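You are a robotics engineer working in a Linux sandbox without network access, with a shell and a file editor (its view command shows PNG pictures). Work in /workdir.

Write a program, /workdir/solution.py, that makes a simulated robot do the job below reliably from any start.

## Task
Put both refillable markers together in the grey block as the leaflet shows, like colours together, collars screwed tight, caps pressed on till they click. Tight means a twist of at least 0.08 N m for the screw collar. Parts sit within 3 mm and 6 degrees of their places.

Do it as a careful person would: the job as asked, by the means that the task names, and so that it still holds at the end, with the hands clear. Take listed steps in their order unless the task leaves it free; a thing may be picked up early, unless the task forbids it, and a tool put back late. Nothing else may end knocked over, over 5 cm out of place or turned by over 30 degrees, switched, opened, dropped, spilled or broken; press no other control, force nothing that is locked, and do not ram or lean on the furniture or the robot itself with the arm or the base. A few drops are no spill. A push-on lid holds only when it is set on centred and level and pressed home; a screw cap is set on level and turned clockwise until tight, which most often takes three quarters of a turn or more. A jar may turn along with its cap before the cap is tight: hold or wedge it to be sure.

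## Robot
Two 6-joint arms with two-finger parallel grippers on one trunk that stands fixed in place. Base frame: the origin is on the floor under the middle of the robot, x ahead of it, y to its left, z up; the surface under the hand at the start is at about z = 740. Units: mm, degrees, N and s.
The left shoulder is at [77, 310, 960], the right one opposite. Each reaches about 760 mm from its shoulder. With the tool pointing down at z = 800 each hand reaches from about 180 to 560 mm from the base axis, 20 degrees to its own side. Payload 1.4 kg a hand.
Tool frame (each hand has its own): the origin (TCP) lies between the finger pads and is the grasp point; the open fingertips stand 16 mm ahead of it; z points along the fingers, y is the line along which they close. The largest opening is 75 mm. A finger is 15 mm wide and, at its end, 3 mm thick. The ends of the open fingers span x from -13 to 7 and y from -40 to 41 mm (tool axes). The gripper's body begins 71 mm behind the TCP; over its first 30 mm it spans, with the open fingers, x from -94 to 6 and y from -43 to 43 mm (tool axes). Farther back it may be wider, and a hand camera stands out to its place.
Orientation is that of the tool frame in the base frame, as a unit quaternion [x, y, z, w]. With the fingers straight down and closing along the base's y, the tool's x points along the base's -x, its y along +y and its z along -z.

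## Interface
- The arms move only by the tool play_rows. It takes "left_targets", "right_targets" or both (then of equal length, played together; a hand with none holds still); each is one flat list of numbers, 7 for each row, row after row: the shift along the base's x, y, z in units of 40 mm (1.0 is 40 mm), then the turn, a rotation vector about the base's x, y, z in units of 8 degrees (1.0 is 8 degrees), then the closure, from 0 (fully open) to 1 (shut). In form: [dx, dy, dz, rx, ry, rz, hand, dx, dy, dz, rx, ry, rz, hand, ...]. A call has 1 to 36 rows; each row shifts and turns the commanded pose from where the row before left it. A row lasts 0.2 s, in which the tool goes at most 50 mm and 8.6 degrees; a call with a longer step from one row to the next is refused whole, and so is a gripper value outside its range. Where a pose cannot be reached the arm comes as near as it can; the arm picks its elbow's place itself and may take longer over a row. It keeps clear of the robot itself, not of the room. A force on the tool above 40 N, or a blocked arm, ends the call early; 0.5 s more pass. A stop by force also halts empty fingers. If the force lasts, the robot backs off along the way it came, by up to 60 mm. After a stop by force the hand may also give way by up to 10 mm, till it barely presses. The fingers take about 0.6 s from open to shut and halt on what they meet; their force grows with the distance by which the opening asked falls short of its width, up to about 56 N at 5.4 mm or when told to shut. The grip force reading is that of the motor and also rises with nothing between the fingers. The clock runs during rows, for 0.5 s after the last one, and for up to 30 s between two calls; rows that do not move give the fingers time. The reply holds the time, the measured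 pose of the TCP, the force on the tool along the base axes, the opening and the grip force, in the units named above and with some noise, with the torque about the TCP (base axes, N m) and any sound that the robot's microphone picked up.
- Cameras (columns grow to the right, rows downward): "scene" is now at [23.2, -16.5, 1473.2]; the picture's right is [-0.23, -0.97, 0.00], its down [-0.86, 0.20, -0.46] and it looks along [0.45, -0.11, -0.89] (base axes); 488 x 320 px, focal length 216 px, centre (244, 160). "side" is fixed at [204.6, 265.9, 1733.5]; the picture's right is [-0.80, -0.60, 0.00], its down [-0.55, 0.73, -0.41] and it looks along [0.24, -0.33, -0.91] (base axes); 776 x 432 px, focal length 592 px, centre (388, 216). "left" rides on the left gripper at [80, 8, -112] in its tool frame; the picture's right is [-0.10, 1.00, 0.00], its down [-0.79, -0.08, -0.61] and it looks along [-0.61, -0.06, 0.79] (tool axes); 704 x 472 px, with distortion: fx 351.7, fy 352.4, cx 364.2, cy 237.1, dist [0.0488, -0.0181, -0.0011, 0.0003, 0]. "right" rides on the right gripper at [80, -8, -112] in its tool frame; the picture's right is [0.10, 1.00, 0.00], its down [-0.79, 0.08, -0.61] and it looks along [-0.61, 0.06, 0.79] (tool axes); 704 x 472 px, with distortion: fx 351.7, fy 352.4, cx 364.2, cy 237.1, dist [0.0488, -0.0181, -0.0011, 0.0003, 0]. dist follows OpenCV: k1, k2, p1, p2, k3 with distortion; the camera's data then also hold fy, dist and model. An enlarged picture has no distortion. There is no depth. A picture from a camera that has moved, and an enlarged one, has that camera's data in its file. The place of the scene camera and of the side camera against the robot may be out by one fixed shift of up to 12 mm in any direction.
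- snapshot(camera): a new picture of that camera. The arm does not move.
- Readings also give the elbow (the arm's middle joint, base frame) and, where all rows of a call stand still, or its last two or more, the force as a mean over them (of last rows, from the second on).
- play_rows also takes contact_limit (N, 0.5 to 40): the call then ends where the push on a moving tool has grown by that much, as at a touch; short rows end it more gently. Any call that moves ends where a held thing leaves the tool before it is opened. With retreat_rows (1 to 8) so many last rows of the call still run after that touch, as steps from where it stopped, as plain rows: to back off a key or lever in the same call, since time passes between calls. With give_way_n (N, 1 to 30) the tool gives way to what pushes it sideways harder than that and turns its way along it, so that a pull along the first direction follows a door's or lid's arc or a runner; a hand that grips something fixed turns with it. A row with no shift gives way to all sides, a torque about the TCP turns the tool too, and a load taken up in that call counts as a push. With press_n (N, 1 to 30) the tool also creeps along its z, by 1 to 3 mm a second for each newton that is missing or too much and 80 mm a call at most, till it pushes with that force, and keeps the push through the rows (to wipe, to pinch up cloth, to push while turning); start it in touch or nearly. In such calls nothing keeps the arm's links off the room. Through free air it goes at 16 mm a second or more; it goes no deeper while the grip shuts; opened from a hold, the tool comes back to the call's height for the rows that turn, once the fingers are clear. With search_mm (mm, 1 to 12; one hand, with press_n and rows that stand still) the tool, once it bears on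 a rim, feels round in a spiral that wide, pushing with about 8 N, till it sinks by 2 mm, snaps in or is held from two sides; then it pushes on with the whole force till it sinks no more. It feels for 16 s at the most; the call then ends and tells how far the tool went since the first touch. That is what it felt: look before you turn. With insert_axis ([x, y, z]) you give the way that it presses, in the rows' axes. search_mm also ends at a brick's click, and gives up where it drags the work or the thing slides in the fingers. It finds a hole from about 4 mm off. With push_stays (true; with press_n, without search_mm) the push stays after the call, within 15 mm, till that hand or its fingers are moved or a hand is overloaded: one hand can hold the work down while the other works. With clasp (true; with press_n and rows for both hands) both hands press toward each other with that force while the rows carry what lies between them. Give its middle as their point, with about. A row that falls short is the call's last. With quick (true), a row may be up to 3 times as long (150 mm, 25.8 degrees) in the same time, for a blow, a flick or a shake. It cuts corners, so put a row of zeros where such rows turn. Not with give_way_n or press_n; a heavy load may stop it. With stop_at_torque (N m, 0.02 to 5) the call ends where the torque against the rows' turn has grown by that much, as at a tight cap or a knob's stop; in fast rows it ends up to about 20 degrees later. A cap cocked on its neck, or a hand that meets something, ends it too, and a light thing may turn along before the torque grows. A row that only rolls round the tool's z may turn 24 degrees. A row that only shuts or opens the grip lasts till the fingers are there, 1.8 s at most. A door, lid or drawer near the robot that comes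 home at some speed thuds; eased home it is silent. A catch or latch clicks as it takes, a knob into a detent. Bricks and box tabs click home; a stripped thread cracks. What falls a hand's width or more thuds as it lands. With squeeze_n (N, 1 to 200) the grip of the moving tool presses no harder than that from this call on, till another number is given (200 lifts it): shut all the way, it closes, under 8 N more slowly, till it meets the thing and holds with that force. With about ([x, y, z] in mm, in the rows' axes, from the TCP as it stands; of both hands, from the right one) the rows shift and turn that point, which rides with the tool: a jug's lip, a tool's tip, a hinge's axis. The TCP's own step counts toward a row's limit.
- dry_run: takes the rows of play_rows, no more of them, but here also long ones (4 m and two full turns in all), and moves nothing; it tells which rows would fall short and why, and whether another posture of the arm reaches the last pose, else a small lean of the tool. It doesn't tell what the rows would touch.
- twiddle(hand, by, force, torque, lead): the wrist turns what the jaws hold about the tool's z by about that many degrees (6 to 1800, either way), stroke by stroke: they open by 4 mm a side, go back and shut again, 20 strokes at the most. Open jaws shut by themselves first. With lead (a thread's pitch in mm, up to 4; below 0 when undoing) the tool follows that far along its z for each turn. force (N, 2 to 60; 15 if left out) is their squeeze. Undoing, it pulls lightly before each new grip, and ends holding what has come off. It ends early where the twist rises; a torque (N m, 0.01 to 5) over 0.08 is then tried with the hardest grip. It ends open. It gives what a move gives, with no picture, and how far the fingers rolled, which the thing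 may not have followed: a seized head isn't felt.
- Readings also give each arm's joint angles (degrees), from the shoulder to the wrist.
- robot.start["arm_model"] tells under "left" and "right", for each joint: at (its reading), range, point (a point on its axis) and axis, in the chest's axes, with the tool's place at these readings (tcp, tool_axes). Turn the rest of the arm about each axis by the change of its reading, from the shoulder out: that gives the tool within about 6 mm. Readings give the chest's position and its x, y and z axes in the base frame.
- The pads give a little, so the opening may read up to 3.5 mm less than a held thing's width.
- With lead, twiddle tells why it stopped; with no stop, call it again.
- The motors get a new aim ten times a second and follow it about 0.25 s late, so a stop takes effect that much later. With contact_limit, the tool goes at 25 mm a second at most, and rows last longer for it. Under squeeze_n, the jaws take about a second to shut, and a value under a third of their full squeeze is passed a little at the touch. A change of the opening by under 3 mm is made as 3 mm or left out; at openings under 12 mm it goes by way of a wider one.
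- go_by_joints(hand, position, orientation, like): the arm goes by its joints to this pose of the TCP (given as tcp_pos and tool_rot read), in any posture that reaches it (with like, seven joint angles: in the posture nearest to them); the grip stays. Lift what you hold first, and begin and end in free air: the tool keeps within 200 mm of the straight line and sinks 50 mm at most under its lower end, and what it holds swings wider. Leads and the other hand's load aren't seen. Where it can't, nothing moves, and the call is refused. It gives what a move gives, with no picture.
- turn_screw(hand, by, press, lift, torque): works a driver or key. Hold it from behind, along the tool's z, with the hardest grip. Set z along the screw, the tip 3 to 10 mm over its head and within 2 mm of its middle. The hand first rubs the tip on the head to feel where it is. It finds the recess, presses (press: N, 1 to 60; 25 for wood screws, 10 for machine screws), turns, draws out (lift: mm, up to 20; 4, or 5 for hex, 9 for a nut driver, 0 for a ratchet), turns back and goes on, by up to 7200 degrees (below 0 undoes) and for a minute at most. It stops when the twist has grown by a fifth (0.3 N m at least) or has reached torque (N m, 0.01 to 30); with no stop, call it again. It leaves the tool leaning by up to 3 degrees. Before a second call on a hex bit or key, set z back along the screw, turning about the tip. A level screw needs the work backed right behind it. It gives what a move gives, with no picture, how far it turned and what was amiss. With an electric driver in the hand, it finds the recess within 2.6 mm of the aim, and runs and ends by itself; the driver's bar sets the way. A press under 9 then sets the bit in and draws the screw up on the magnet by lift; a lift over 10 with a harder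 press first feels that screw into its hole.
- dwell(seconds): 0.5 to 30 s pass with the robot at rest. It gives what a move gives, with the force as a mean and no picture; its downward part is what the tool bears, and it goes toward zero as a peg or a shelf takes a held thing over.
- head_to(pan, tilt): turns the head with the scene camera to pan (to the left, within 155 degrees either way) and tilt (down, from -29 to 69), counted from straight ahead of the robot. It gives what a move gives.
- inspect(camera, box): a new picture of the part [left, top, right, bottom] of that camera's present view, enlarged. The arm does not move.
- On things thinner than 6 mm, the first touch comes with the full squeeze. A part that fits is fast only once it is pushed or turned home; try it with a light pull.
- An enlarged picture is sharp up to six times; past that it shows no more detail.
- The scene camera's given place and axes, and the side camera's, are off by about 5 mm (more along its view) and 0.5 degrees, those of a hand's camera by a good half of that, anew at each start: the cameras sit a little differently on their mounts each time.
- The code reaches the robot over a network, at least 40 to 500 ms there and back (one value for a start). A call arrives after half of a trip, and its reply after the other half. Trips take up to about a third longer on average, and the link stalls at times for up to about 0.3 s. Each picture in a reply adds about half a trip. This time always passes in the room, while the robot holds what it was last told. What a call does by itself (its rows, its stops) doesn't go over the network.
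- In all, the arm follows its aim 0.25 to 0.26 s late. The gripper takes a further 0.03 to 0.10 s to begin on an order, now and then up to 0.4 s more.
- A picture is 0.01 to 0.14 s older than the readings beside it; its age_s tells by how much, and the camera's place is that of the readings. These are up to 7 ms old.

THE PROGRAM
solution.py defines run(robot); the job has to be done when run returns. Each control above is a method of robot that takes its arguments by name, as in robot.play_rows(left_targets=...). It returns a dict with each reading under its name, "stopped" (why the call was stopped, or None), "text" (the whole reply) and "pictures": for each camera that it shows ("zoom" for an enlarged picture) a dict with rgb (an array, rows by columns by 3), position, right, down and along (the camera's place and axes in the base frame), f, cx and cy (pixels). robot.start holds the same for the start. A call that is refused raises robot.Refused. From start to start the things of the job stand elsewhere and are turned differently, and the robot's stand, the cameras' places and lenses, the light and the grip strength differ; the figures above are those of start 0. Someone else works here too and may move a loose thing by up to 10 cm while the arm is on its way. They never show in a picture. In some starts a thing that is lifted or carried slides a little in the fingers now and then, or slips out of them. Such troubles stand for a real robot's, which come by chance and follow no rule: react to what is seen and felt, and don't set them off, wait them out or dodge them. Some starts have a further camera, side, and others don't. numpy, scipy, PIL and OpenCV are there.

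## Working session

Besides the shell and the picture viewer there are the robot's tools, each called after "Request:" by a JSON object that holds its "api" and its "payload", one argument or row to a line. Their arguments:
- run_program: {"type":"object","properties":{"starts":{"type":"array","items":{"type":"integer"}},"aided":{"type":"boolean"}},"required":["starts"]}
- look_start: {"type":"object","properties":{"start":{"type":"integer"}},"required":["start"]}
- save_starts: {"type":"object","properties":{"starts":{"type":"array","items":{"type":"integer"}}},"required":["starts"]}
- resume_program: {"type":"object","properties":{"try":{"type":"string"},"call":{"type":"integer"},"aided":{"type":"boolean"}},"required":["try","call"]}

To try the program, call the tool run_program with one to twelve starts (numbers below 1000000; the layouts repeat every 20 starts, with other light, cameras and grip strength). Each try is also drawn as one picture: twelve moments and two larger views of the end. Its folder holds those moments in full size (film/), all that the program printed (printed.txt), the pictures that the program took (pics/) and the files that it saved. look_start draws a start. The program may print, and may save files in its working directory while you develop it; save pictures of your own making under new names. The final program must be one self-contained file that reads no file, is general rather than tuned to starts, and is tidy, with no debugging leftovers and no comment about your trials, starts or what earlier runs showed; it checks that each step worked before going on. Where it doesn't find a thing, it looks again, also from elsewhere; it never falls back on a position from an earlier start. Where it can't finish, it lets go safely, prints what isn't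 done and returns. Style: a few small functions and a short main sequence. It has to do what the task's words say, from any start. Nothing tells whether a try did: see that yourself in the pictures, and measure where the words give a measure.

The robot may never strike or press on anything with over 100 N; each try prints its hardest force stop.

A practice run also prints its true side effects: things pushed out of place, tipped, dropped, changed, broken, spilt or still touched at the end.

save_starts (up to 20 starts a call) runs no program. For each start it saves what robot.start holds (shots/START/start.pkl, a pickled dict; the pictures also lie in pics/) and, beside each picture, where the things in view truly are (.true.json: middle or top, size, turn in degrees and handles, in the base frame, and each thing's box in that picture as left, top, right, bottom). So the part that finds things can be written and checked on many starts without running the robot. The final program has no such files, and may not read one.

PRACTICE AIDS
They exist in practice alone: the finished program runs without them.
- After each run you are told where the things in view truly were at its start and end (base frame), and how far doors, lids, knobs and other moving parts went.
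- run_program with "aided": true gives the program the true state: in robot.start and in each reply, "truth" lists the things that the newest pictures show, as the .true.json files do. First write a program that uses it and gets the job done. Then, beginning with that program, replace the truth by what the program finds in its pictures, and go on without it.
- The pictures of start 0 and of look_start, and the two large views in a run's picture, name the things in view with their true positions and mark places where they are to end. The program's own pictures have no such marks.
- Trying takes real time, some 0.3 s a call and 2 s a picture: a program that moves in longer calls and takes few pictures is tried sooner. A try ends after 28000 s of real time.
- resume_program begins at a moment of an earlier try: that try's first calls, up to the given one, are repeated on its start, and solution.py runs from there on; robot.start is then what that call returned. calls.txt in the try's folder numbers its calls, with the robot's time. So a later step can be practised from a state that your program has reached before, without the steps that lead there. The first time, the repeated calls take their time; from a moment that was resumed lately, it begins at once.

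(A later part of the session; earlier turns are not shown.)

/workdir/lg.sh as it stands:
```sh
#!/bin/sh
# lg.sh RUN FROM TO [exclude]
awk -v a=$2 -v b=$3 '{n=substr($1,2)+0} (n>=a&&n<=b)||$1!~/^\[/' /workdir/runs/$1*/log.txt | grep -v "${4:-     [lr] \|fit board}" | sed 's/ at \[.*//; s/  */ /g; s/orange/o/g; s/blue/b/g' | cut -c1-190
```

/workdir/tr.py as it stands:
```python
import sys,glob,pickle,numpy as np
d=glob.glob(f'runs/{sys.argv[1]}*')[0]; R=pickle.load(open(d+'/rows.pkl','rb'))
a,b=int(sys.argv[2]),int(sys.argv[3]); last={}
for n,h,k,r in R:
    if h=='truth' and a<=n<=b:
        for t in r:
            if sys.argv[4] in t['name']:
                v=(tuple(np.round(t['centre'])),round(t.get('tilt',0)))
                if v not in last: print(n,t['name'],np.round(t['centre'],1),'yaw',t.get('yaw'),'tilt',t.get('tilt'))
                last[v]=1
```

Request:
{"api": "run_program", "payload": {
  "starts": [100,102,103,105,108,110],
  "aided": true
}}

```text
start 100: the program ran to its end; ended at 569 s after 411 calls; force stops 2, the hardest at 51 N; side effects: pen collar0 on the floor; pen valve1 on the floor; picture: runs/030_start100/film.png
truly, at the start (base frame, mm): marker barrel middle [610.0, 135.0, 792.0], turned -90.0 degrees; mixing ball middle [470.0, 230.0, 760.0], turned -90.0 degrees; paint valve middle [470.0, 130.0, 765.0], turned -90.0 degrees; foam ring middle [535.0, 205.0, 755.0], turned -90.0 degrees; felt nib middle [470.0, 180.0, 767.0], turned -90.0 degrees; marker barrel middle [610.0, -135.0, 792.0], turned -90.0 degrees; mixing ball middle [470.0, -230.0, 760.0], turned -90.0 degrees; paint valve middle [470.0, -130.0, 765.0], turned -90.0 degrees; foam ring middle [535.0, -205.0, 755.0], turned -90.0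 degrees; felt nib middle [470.0, -180.0, 767.0], turned -90.0 degrees; screw collar middle [537.0, 135.0, 771.0], turned -90.0 degrees; marker cap middle [610.0, 210.0, 782.0], turned -90.0 degrees; screw collar middle [537.0, -135.0, 771.0], turned -90.0 degrees; marker cap middle [610.0, -210.0, 782.0], turned -90.0 degrees; filling block middle [540.0, 0.0, 762.0], turned -90.0 degrees; marker ware board middle [540.0, 0.0, 749.0], turned -90.0 degrees
truly, at the end (base frame, mm): marker barrel middle [540.0, 45.0, 801.0], turned -90.0 degrees; mixing ball middle [470.0, 230.0, 760.0], turned -90.0 degrees; paint valve middle [470.0, 130.0, 765.0], turned -90.0 degrees; foam ring middle [535.0, 205.0, 755.0], turned -90.0 degrees; felt nib middle [470.0, 180.0, 767.0], turned -90.0 degrees; marker barrel middle [540.0, -45.0, 801.0], turned -90.0 degrees; mixing ball middle [470.0, -230.0, 760.0], turned -90.0 degrees; paint valve middle [60.0, -253.0, 10.0], turned 128.0 degrees; foam ring middle [535.0, -205.0, 755.0], turned -90.0 degrees; felt nib middle [470.0, -180.0, 767.0], turned -90.0 degrees; screw collar middle [630.0, 1088.0, 14.0], turned 161.0 degrees; marker cap middle [268.0, 723.0, 777.0], turned -171.0 degrees; screw collar middle [543.0, -149.0, 771.0], turned -86.0 degrees; marker cap middle [610.0, -210.0, 782.0], turned -90.0 degrees; filling block middle [540.0, 0.0, 762.0], turned -90.0 degrees; marker ware board middle [540.0, 0.0, 749.0], turned -90.0 degrees
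Trouble: d
[142] TROUBLE moved blue valve [-12. -24.   8.] 81
Trouble: the right arm was stopped
OK blue valve 2 120 214
Trouble: d
[234] TROUBLE moved orange cap [18. 39.  0.] 0
OK orange cap 1 214 255
Trouble: d
[273] TROUBLE moved orange collar [  1.  60. -10.] 90
Trouble: the orange collar is not where it was
[325] TROUBLE moved orange collar [-2. -4. 14.] 90
Trouble: the left arm was stopped
Trouble: the orange collar is not where it was
RESULT orange collar False 255 411

start 102: the program ran to its end; ended at 198 s after 158 calls; force stops 0; side effects: none; picture: runs/030_start102/film.png
truly, at the start (base frame, mm): marker barrel middle [610.0, 135.0, 792.0], turned -90.0 degrees; mixing ball middle [470.0, 230.0, 760.0], turned -90.0 degrees; paint valve middle [470.0, 130.0, 765.0], turned -90.0 degrees; foam ring middle [535.0, 205.0, 755.0], turned -90.0 degrees; felt nib middle [470.0, 180.0, 767.0], turned -90.0 degrees; marker barrel middle [610.0, -135.0, 792.0], turned -90.0 degrees; mixing ball middle [470.0, -230.0, 760.0], turned -90.0 degrees; paint valve middle [470.0, -130.0, 765.0], turned -90.0 degrees; foam ring middle [535.0, -205.0, 755.0], turned -90.0 degrees; felt nib middle [470.0, -180.0, 767.0], turned -90.0 degrees; screw collar middle [537.0, 135.0, 771.0], turned -90.0 degrees; marker cap middle [610.0, 210.0, 782.0], turned -90.0 degrees; screw collar middle [537.0, -135.0, 771.0], turned -90.0 degrees; marker cap middle [610.0, -210.0, 782.0], turned -90.0 degrees
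truly, at the end (base frame, mm): marker barrel middle [536.0, 122.0, 766.0], turned -88.0 degrees; mixing ball middle [470.0, 230.0, 760.0], turned -90.0 degrees; paint valve middle [470.0, 130.0, 765.0], turned -90.0 degrees; foam ring middle [535.0, 205.0, 755.0], turned -90.0 degrees; felt nib middle [470.0, 180.0, 767.0], turned -90.0 degrees; marker barrel middle [540.0, -45.0, 801.0], turned -90.0 degrees; mixing ball middle [470.0, -230.0, 760.0], turned -90.0 degrees; paint valve middle [470.0, -130.0, 765.0], turned -90.0 degrees; foam ring middle [535.0, -205.0, 755.0], turned -90.0 degrees; felt nib middle [470.0, -180.0, 767.0], turned -90.0 degrees; screw collar middle [502.0, 150.0, 771.0], turned -103.0 degrees; marker cap middle [610.0, 210.0, 782.0], turned -90.0 degrees; screw collar middle [537.0, -135.0, 771.0], turned -90.0 degrees; marker cap middle [610.0, -210.0, 782.0], turned -90.0 degrees; filling block middle [540.0, 0.0, 762.0], turned -90.0 degrees; marker ware board middle [540.0, 0.0, 749.0], turned -90.0 degrees
Trouble: d
[96] TROUBLE moved orange collar [-36.  15.   0.] 0
Trouble: the orange barrel is not where it was
Trouble: the orange barrel is not where it was
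Trouble: the orange barrel is not where it was
RESULT orange barrel False 78 158

start 103: the program ran to its end; ended at 438 s after 280 calls; force stops 0; side effects: pen barrel1 on the floor; picture: runs/030_start103/film.png
truly, at the start (base frame, mm): marker barrel middle [610.0, 135.0, 792.0], turned -90.0 degrees; mixing ball middle [470.0, 230.0, 760.0], turned -90.0 degrees; paint valve middle [470.0, 130.0, 765.0], turned -90.0 degrees; foam ring middle [535.0, 205.0, 755.0], turned -90.0 degrees; felt nib middle [470.0, 180.0, 767.0], turned -90.0 degrees; marker barrel middle [610.0, -135.0, 792.0], turned -90.0 degrees; mixing ball middle [470.0, -230.0, 760.0], turned -90.0 degrees; paint valve middle [470.0, -130.0, 765.0], turned -90.0 degrees; foam ring middle [535.0, -205.0, 755.0], turned -90.0 degrees; felt nib middle [470.0, -180.0, 767.0], turned -90.0 degrees; screw collar middle [537.0, 135.0, 771.0], turned -90.0 degrees; marker cap middle [610.0, 210.0, 782.0], turned -90.0 degrees; screw collar middle [537.0, -135.0, 771.0], turned -90.0 degrees; marker cap middle [610.0, -210.0, 782.0], turned -90.0 degrees
truly, at the end (base frame, mm): marker barrel middle [279.0, 601.0, 776.0], turned 33.0 degrees; mixing ball middle [470.0, 232.0, 760.0], turned -90.0 degrees; paint valve middle [470.0, 132.0, 765.0], turned -90.0 degrees; foam ring middle [535.0, 207.0, 755.0], turned -90.0 degrees; felt nib middle [218.0, 689.0, 777.0], turned -142.0 degrees; marker barrel middle [264.0, -1156.0, 16.0], turned -151.0 degrees; mixing ball middle [470.0, -228.0, 760.0], turned -90.0 degrees; paint valve middle [470.0, -128.0, 765.0], turned -90.0 degrees; foam ring middle [535.0, -203.0, 755.0], turned -90.0 degrees; felt nib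 middle [470.0, -178.0, 767.0], turned -90.0 degrees; screw collar middle [540.0, 126.0, 771.0], turned -91.0 degrees; marker cap middle [610.0, 212.0, 782.0], turned -90.0 degrees; screw collar middle [533.0, -98.0, 771.0], turned -97.0 degrees; marker cap middle [610.0, -208.0, 782.0], turned -90.0 degrees; filling block middle [540.0, 2.0, 762.0], turned -90.0 degrees; marker ware board middle [540.0, 2.0, 749.0], turned -90.0 degrees
Trouble: d
[59] TROUBLE moved orange barrel [26. 30. 15.] 0
OK orange barrel 1 41 77
Trouble: d
[95] TROUBLE moved blue barrel [ 22. -31. -24.] 0
OK blue barrel 1 77 113
Trouble: d
[131] TROUBLE moved orange nib [-10.  47.   6.] 90
OK orange nib 1 113 191
Trouble: d
[209] TROUBLE moved blue collar [  0. -25. -24.] 0
Trouble: the fingers do not get to the blue collar
Trouble: the fingers do not get to the blue collar
Trouble: the fingers do not get to the blue collar
RESULT blue collar False 191 280

start 105: the program ran to its end; ended at 594 s after 395 calls; force stops 1, the hardest at 40 N; side effects: none; picture: runs/030_start105/film.png
truly, at the start (base frame, mm): marker barrel middle [610.0, 135.0, 792.0], turned -90.0 degrees; mixing ball middle [470.0, 230.0, 760.0], turned -90.0 degrees; paint valve middle [470.0, 130.0, 765.0], turned -90.0 degrees; foam ring middle [535.0, 205.0, 755.0], turned -90.0 degrees; felt nib middle [470.0, 180.0, 767.0], turned -90.0 degrees; marker barrel middle [610.0, -135.0, 792.0], turned -90.0 degrees; mixing ball middle [470.0, -230.0, 760.0], turned -90.0 degrees; paint valve middle [470.0, -130.0, 765.0], turned -90.0 degrees; foam ring middle [535.0, -205.0, 755.0], turned -90.0 degrees; felt nib middle [470.0, -180.0, 767.0], turned -90.0 degrees; screw collar middle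 [537.0, 135.0, 771.0], turned -90.0 degrees; marker cap middle [610.0, 210.0, 782.0], turned -90.0 degrees; screw collar middle [537.0, -135.0, 771.0], turned -90.0 degrees; marker cap middle [610.0, -210.0, 782.0], turned -90.0 degrees
truly, at the end (base frame, mm): marker barrel middle [177.0, 626.0, 776.0], turned -69.0 degrees; mixing ball middle [253.0, 495.0, 746.0], turned -44.0 degrees; paint valve middle [470.0, 130.0, 765.0], turned -90.0 degrees; foam ring middle [534.0, 206.0, 755.0], turned -91.0 degrees; felt nib middle [470.0, 180.0, 767.0], turned -90.0 degrees; marker barrel middle [540.0, -45.0, 801.0], turned -90.0 degrees; mixing ball middle [470.0, -230.0, 760.0], turned -90.0 degrees; paint valve middle [470.0, -130.0, 765.0], turned -90.0 degrees; foam ring middle [535.0, -205.0, 755.0], turned -90.0 degrees; felt nib middle [470.0, -180.0, 767.0], turned -90.0 degrees; screw collar middle [234.0, 724.0, 781.0], turned -15.0 degrees; marker cap middle [172.0, 784.0, 777.0], turned -153.0 degrees; screw collar middle [537.0, -135.0, 771.0], turned -90.0 degrees; marker cap middle [610.0, -210.0, 782.0], turned -90.0 degrees; filling block middle [540.0, 0.0, 762.0], turned -90.0 degrees; marker ware board middle [540.0, 0.0, 749.0], turned -90.0 degrees
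Trouble: d
[95] TROUBLE moved orange collar [  5.  34. -24.] 0
OK orange collar 1 77 116
Trouble: d
[136] TROUBLE moved orange cap [-70.  30.  17.] 90
Trouble: the left arm was stopped
[191] TROUBLE moved orange cap [-75. -54.  17.] 90
OK orange cap 2 116 250
Trouble: d
[272] TROUBLE moved orange barrel [16. 36.  0.] 0
OK orange barrel 1 250 295
Trouble: d
[315] TROUBLE moved orange ball [-17.  44.   3.] 0
Trouble: the fingers do not get to the orange ball
[339] TROUBLE moved orange ball [-8. -3.  3.] 0
Trouble: the left arm was stopped
Trouble: the orange ball is not where it was
RESULT orange ball False 295 395

start 108: the program ran to its end; ended at 433 s after 259 calls; force stops 0; side effects: pen lid1 on the floor; picture: runs/030_start108/film.png
truly, at the start (base frame, mm): marker barrel middle [610.0, 135.0, 792.0], turned -90.0 degrees; mixing ball middle [470.0, 230.0, 760.0], turned -90.0 degrees; paint valve middle [470.0, 130.0, 765.0], turned -90.0 degrees; foam ring middle [535.0, 205.0, 755.0], turned -90.0 degrees; felt nib middle [470.0, 180.0, 767.0], turned -90.0 degrees; marker barrel middle [610.0, -135.0, 792.0], turned -90.0 degrees; mixing ball middle [470.0, -230.0, 760.0], turned -90.0 degrees; paint valve middle [470.0, -130.0, 765.0], turned -90.0 degrees; foam ring middle [535.0, -205.0, 755.0], turned -90.0 degrees; felt nib middle [470.0, -180.0, 767.0], turned -90.0 degrees; screw collar middle [537.0, 135.0, 771.0], turned -90.0 degrees; marker cap middle [610.0, 210.0, 782.0], turned -90.0 degrees; screw collar middle [537.0, -135.0, 771.0], turned -90.0 degrees; marker cap middle [610.0, -210.0, 782.0], turned -90.0 degrees; filling block middle [540.0, 0.0, 762.0], turned -90.0 degrees; marker ware board middle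 [540.0, 0.0, 749.0], turned -90.0 degrees
truly, at the end (base frame, mm): marker barrel middle [610.0, 135.0, 792.0], turned -90.0 degrees; mixing ball middle [470.0, 230.0, 760.0], turned -90.0 degrees; paint valve middle [217.0, 686.0, 776.0], turned 1.0 degrees; foam ring middle [535.0, 205.0, 755.0], turned -90.0 degrees; felt nib middle [470.0, 180.0, 767.0], turned -90.0 degrees; marker barrel middle [540.0, -45.0, 801.0], turned -90.0 degrees; mixing ball middle [470.0, -230.0, 760.0], turned -90.0 degrees; paint valve middle [470.0, -130.0, 765.0], turned -90.0 degrees; foam ring middle [552.0, -147.0, 755.0], turned -136.0 degrees; felt nib middle [470.0, -180.0, 767.0], turned -90.0 degrees; screw collar middle [537.0, 135.0, 771.0], turned -90.0 degrees; marker cap middle [610.0, 210.0, 782.0], turned -90.0 degrees; screw collar middle [527.0, -140.0, 771.0], turned -91.0 degrees; marker cap middle [154.0, -792.0, 17.0], turned -37.0 degrees; filling block middle [540.0, 0.0, 762.0], turned -90.0 degrees; marker ware board middle [540.0, 0.0, 749.0], turned -90.0 degrees
Trouble: d
[103] TROUBLE moved orange valve [-19.  24. -24.] 0
OK orange valve 1 83 121
Trouble: d
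[139] TROUBLE moved blue cap [  78. -167.   -7.] 90
[139] TROUBLE moved blue collar [-11.  -4.   0.] 0
OK blue cap 1 121 196
Trouble: d
[218] TROUBLE moved blue ring [ 11. -46.   0.] 0
Trouble: the blue ring is not where it was
Trouble: the blue ring is not where it was
[247] TROUBLE moved blue ring [-20. 355.   5.] 90
Trouble: the blue ring is not where it was
RESULT blue ring False 196 259

start 110: the program ran to its end; ended at 610 s after 331 calls; force stops 1, the hardest at 45 N; side effects: pen ball1 on the floor; pen valve1 on the floor; picture: runs/030_start110/film.png
truly, at the start (base frame, mm): marker barrel middle [610.0, 135.0, 792.0], turned -90.0 degrees; mixing ball middle [470.0, 230.0, 760.0], turned -90.0 degrees; paint valve middle [470.0, 130.0, 765.0], turned -90.0 degrees; foam ring middle [535.0, 205.0, 755.0], turned -90.0 degrees; felt nib middle [470.0, 180.0, 767.0], turned -90.0 degrees; marker barrel middle [610.0, -135.0, 792.0], turned -90.0 degrees; mixing ball middle [470.0, -230.0, 760.0], turned -90.0 degrees; paint valve middle [470.0, -130.0, 765.0], turned -90.0 degrees; foam ring middle [535.0, -205.0, 755.0], turned -90.0 degrees; felt nib middle [470.0, -180.0, 767.0], turned -90.0 degrees; screw collar middle [537.0, 135.0, 771.0], turned -90.0 degrees; marker cap middle [610.0, 210.0, 782.0], turned -90.0 degrees; screw collar middle [537.0, -135.0, 771.0], turned -90.0 degrees; marker cap middle [610.0, -210.0, 782.0], turned -90.0 degrees
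truly, at the end (base frame, mm): marker barrel middle [265.0, 648.0, 802.0], turned 60.0 degrees; mixing ball middle [471.0, 231.0, 760.0], turned -90.0 degrees; paint valve middle [471.0, 131.0, 765.0], turned -90.0 degrees; foam ring middle [536.0, 206.0, 755.0], turned -90.0 degrees; felt nib middle [230.0, 709.0, 765.0], turned -31.0 degrees; marker barrel middle [541.0, -43.0, 801.0], turned -90.0 degrees; paint valve middle [-243.0, -1095.0, 10.0], turned -105.0 degrees; foam ring middle [536.0, -204.0, 755.0], turned -90.0 degrees; felt nib middle [517.0, -120.0, 756.0], turned 178.0 degrees; screw collar middle [538.0, 136.0, 771.0], turned -90.0 degrees; marker cap middle [611.0, 211.0, 782.0], turned -90.0 degrees; screw collar middle [536.0, -137.0, 771.0], turned -80.0 degrees; marker cap middle [611.0, -209.0, 782.0], turned -90.0 degrees; filling block middle [541.0, 1.0, 762.0], turned -90.0 degrees; marker ware board middle [541.0, 1.0, 749.0], turned -90.0 degrees
Trouble: d
[109] TROUBLE moved orange barrel [ 18.  28. -24.] 0
OK orange barrel 1 90 127
Trouble: d
[148] TROUBLE moved orange nib [-16.  31. -82.] 0
OK orange nib 1 127 175
Trouble: d
[193] TROUBLE moved blue valve [-26. -25. -24.] 0
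OK blue valve 1 175 217
Trouble: d
[242] TROUBLE moved blue ball [-16. -32.   2.] 0
OK blue ball 1 217 260
Trouble: d
[283] TROUBLE moved blue nib [ 12. -26.   6.] 90
Trouble: the blue nib is not where it was
Trouble: the right arm was stopped
[315] TROUBLE moved blue nib [7. 1. 8.] 90
Trouble: the blue nib is not where it was
RESULT blue nib False 260 331
```

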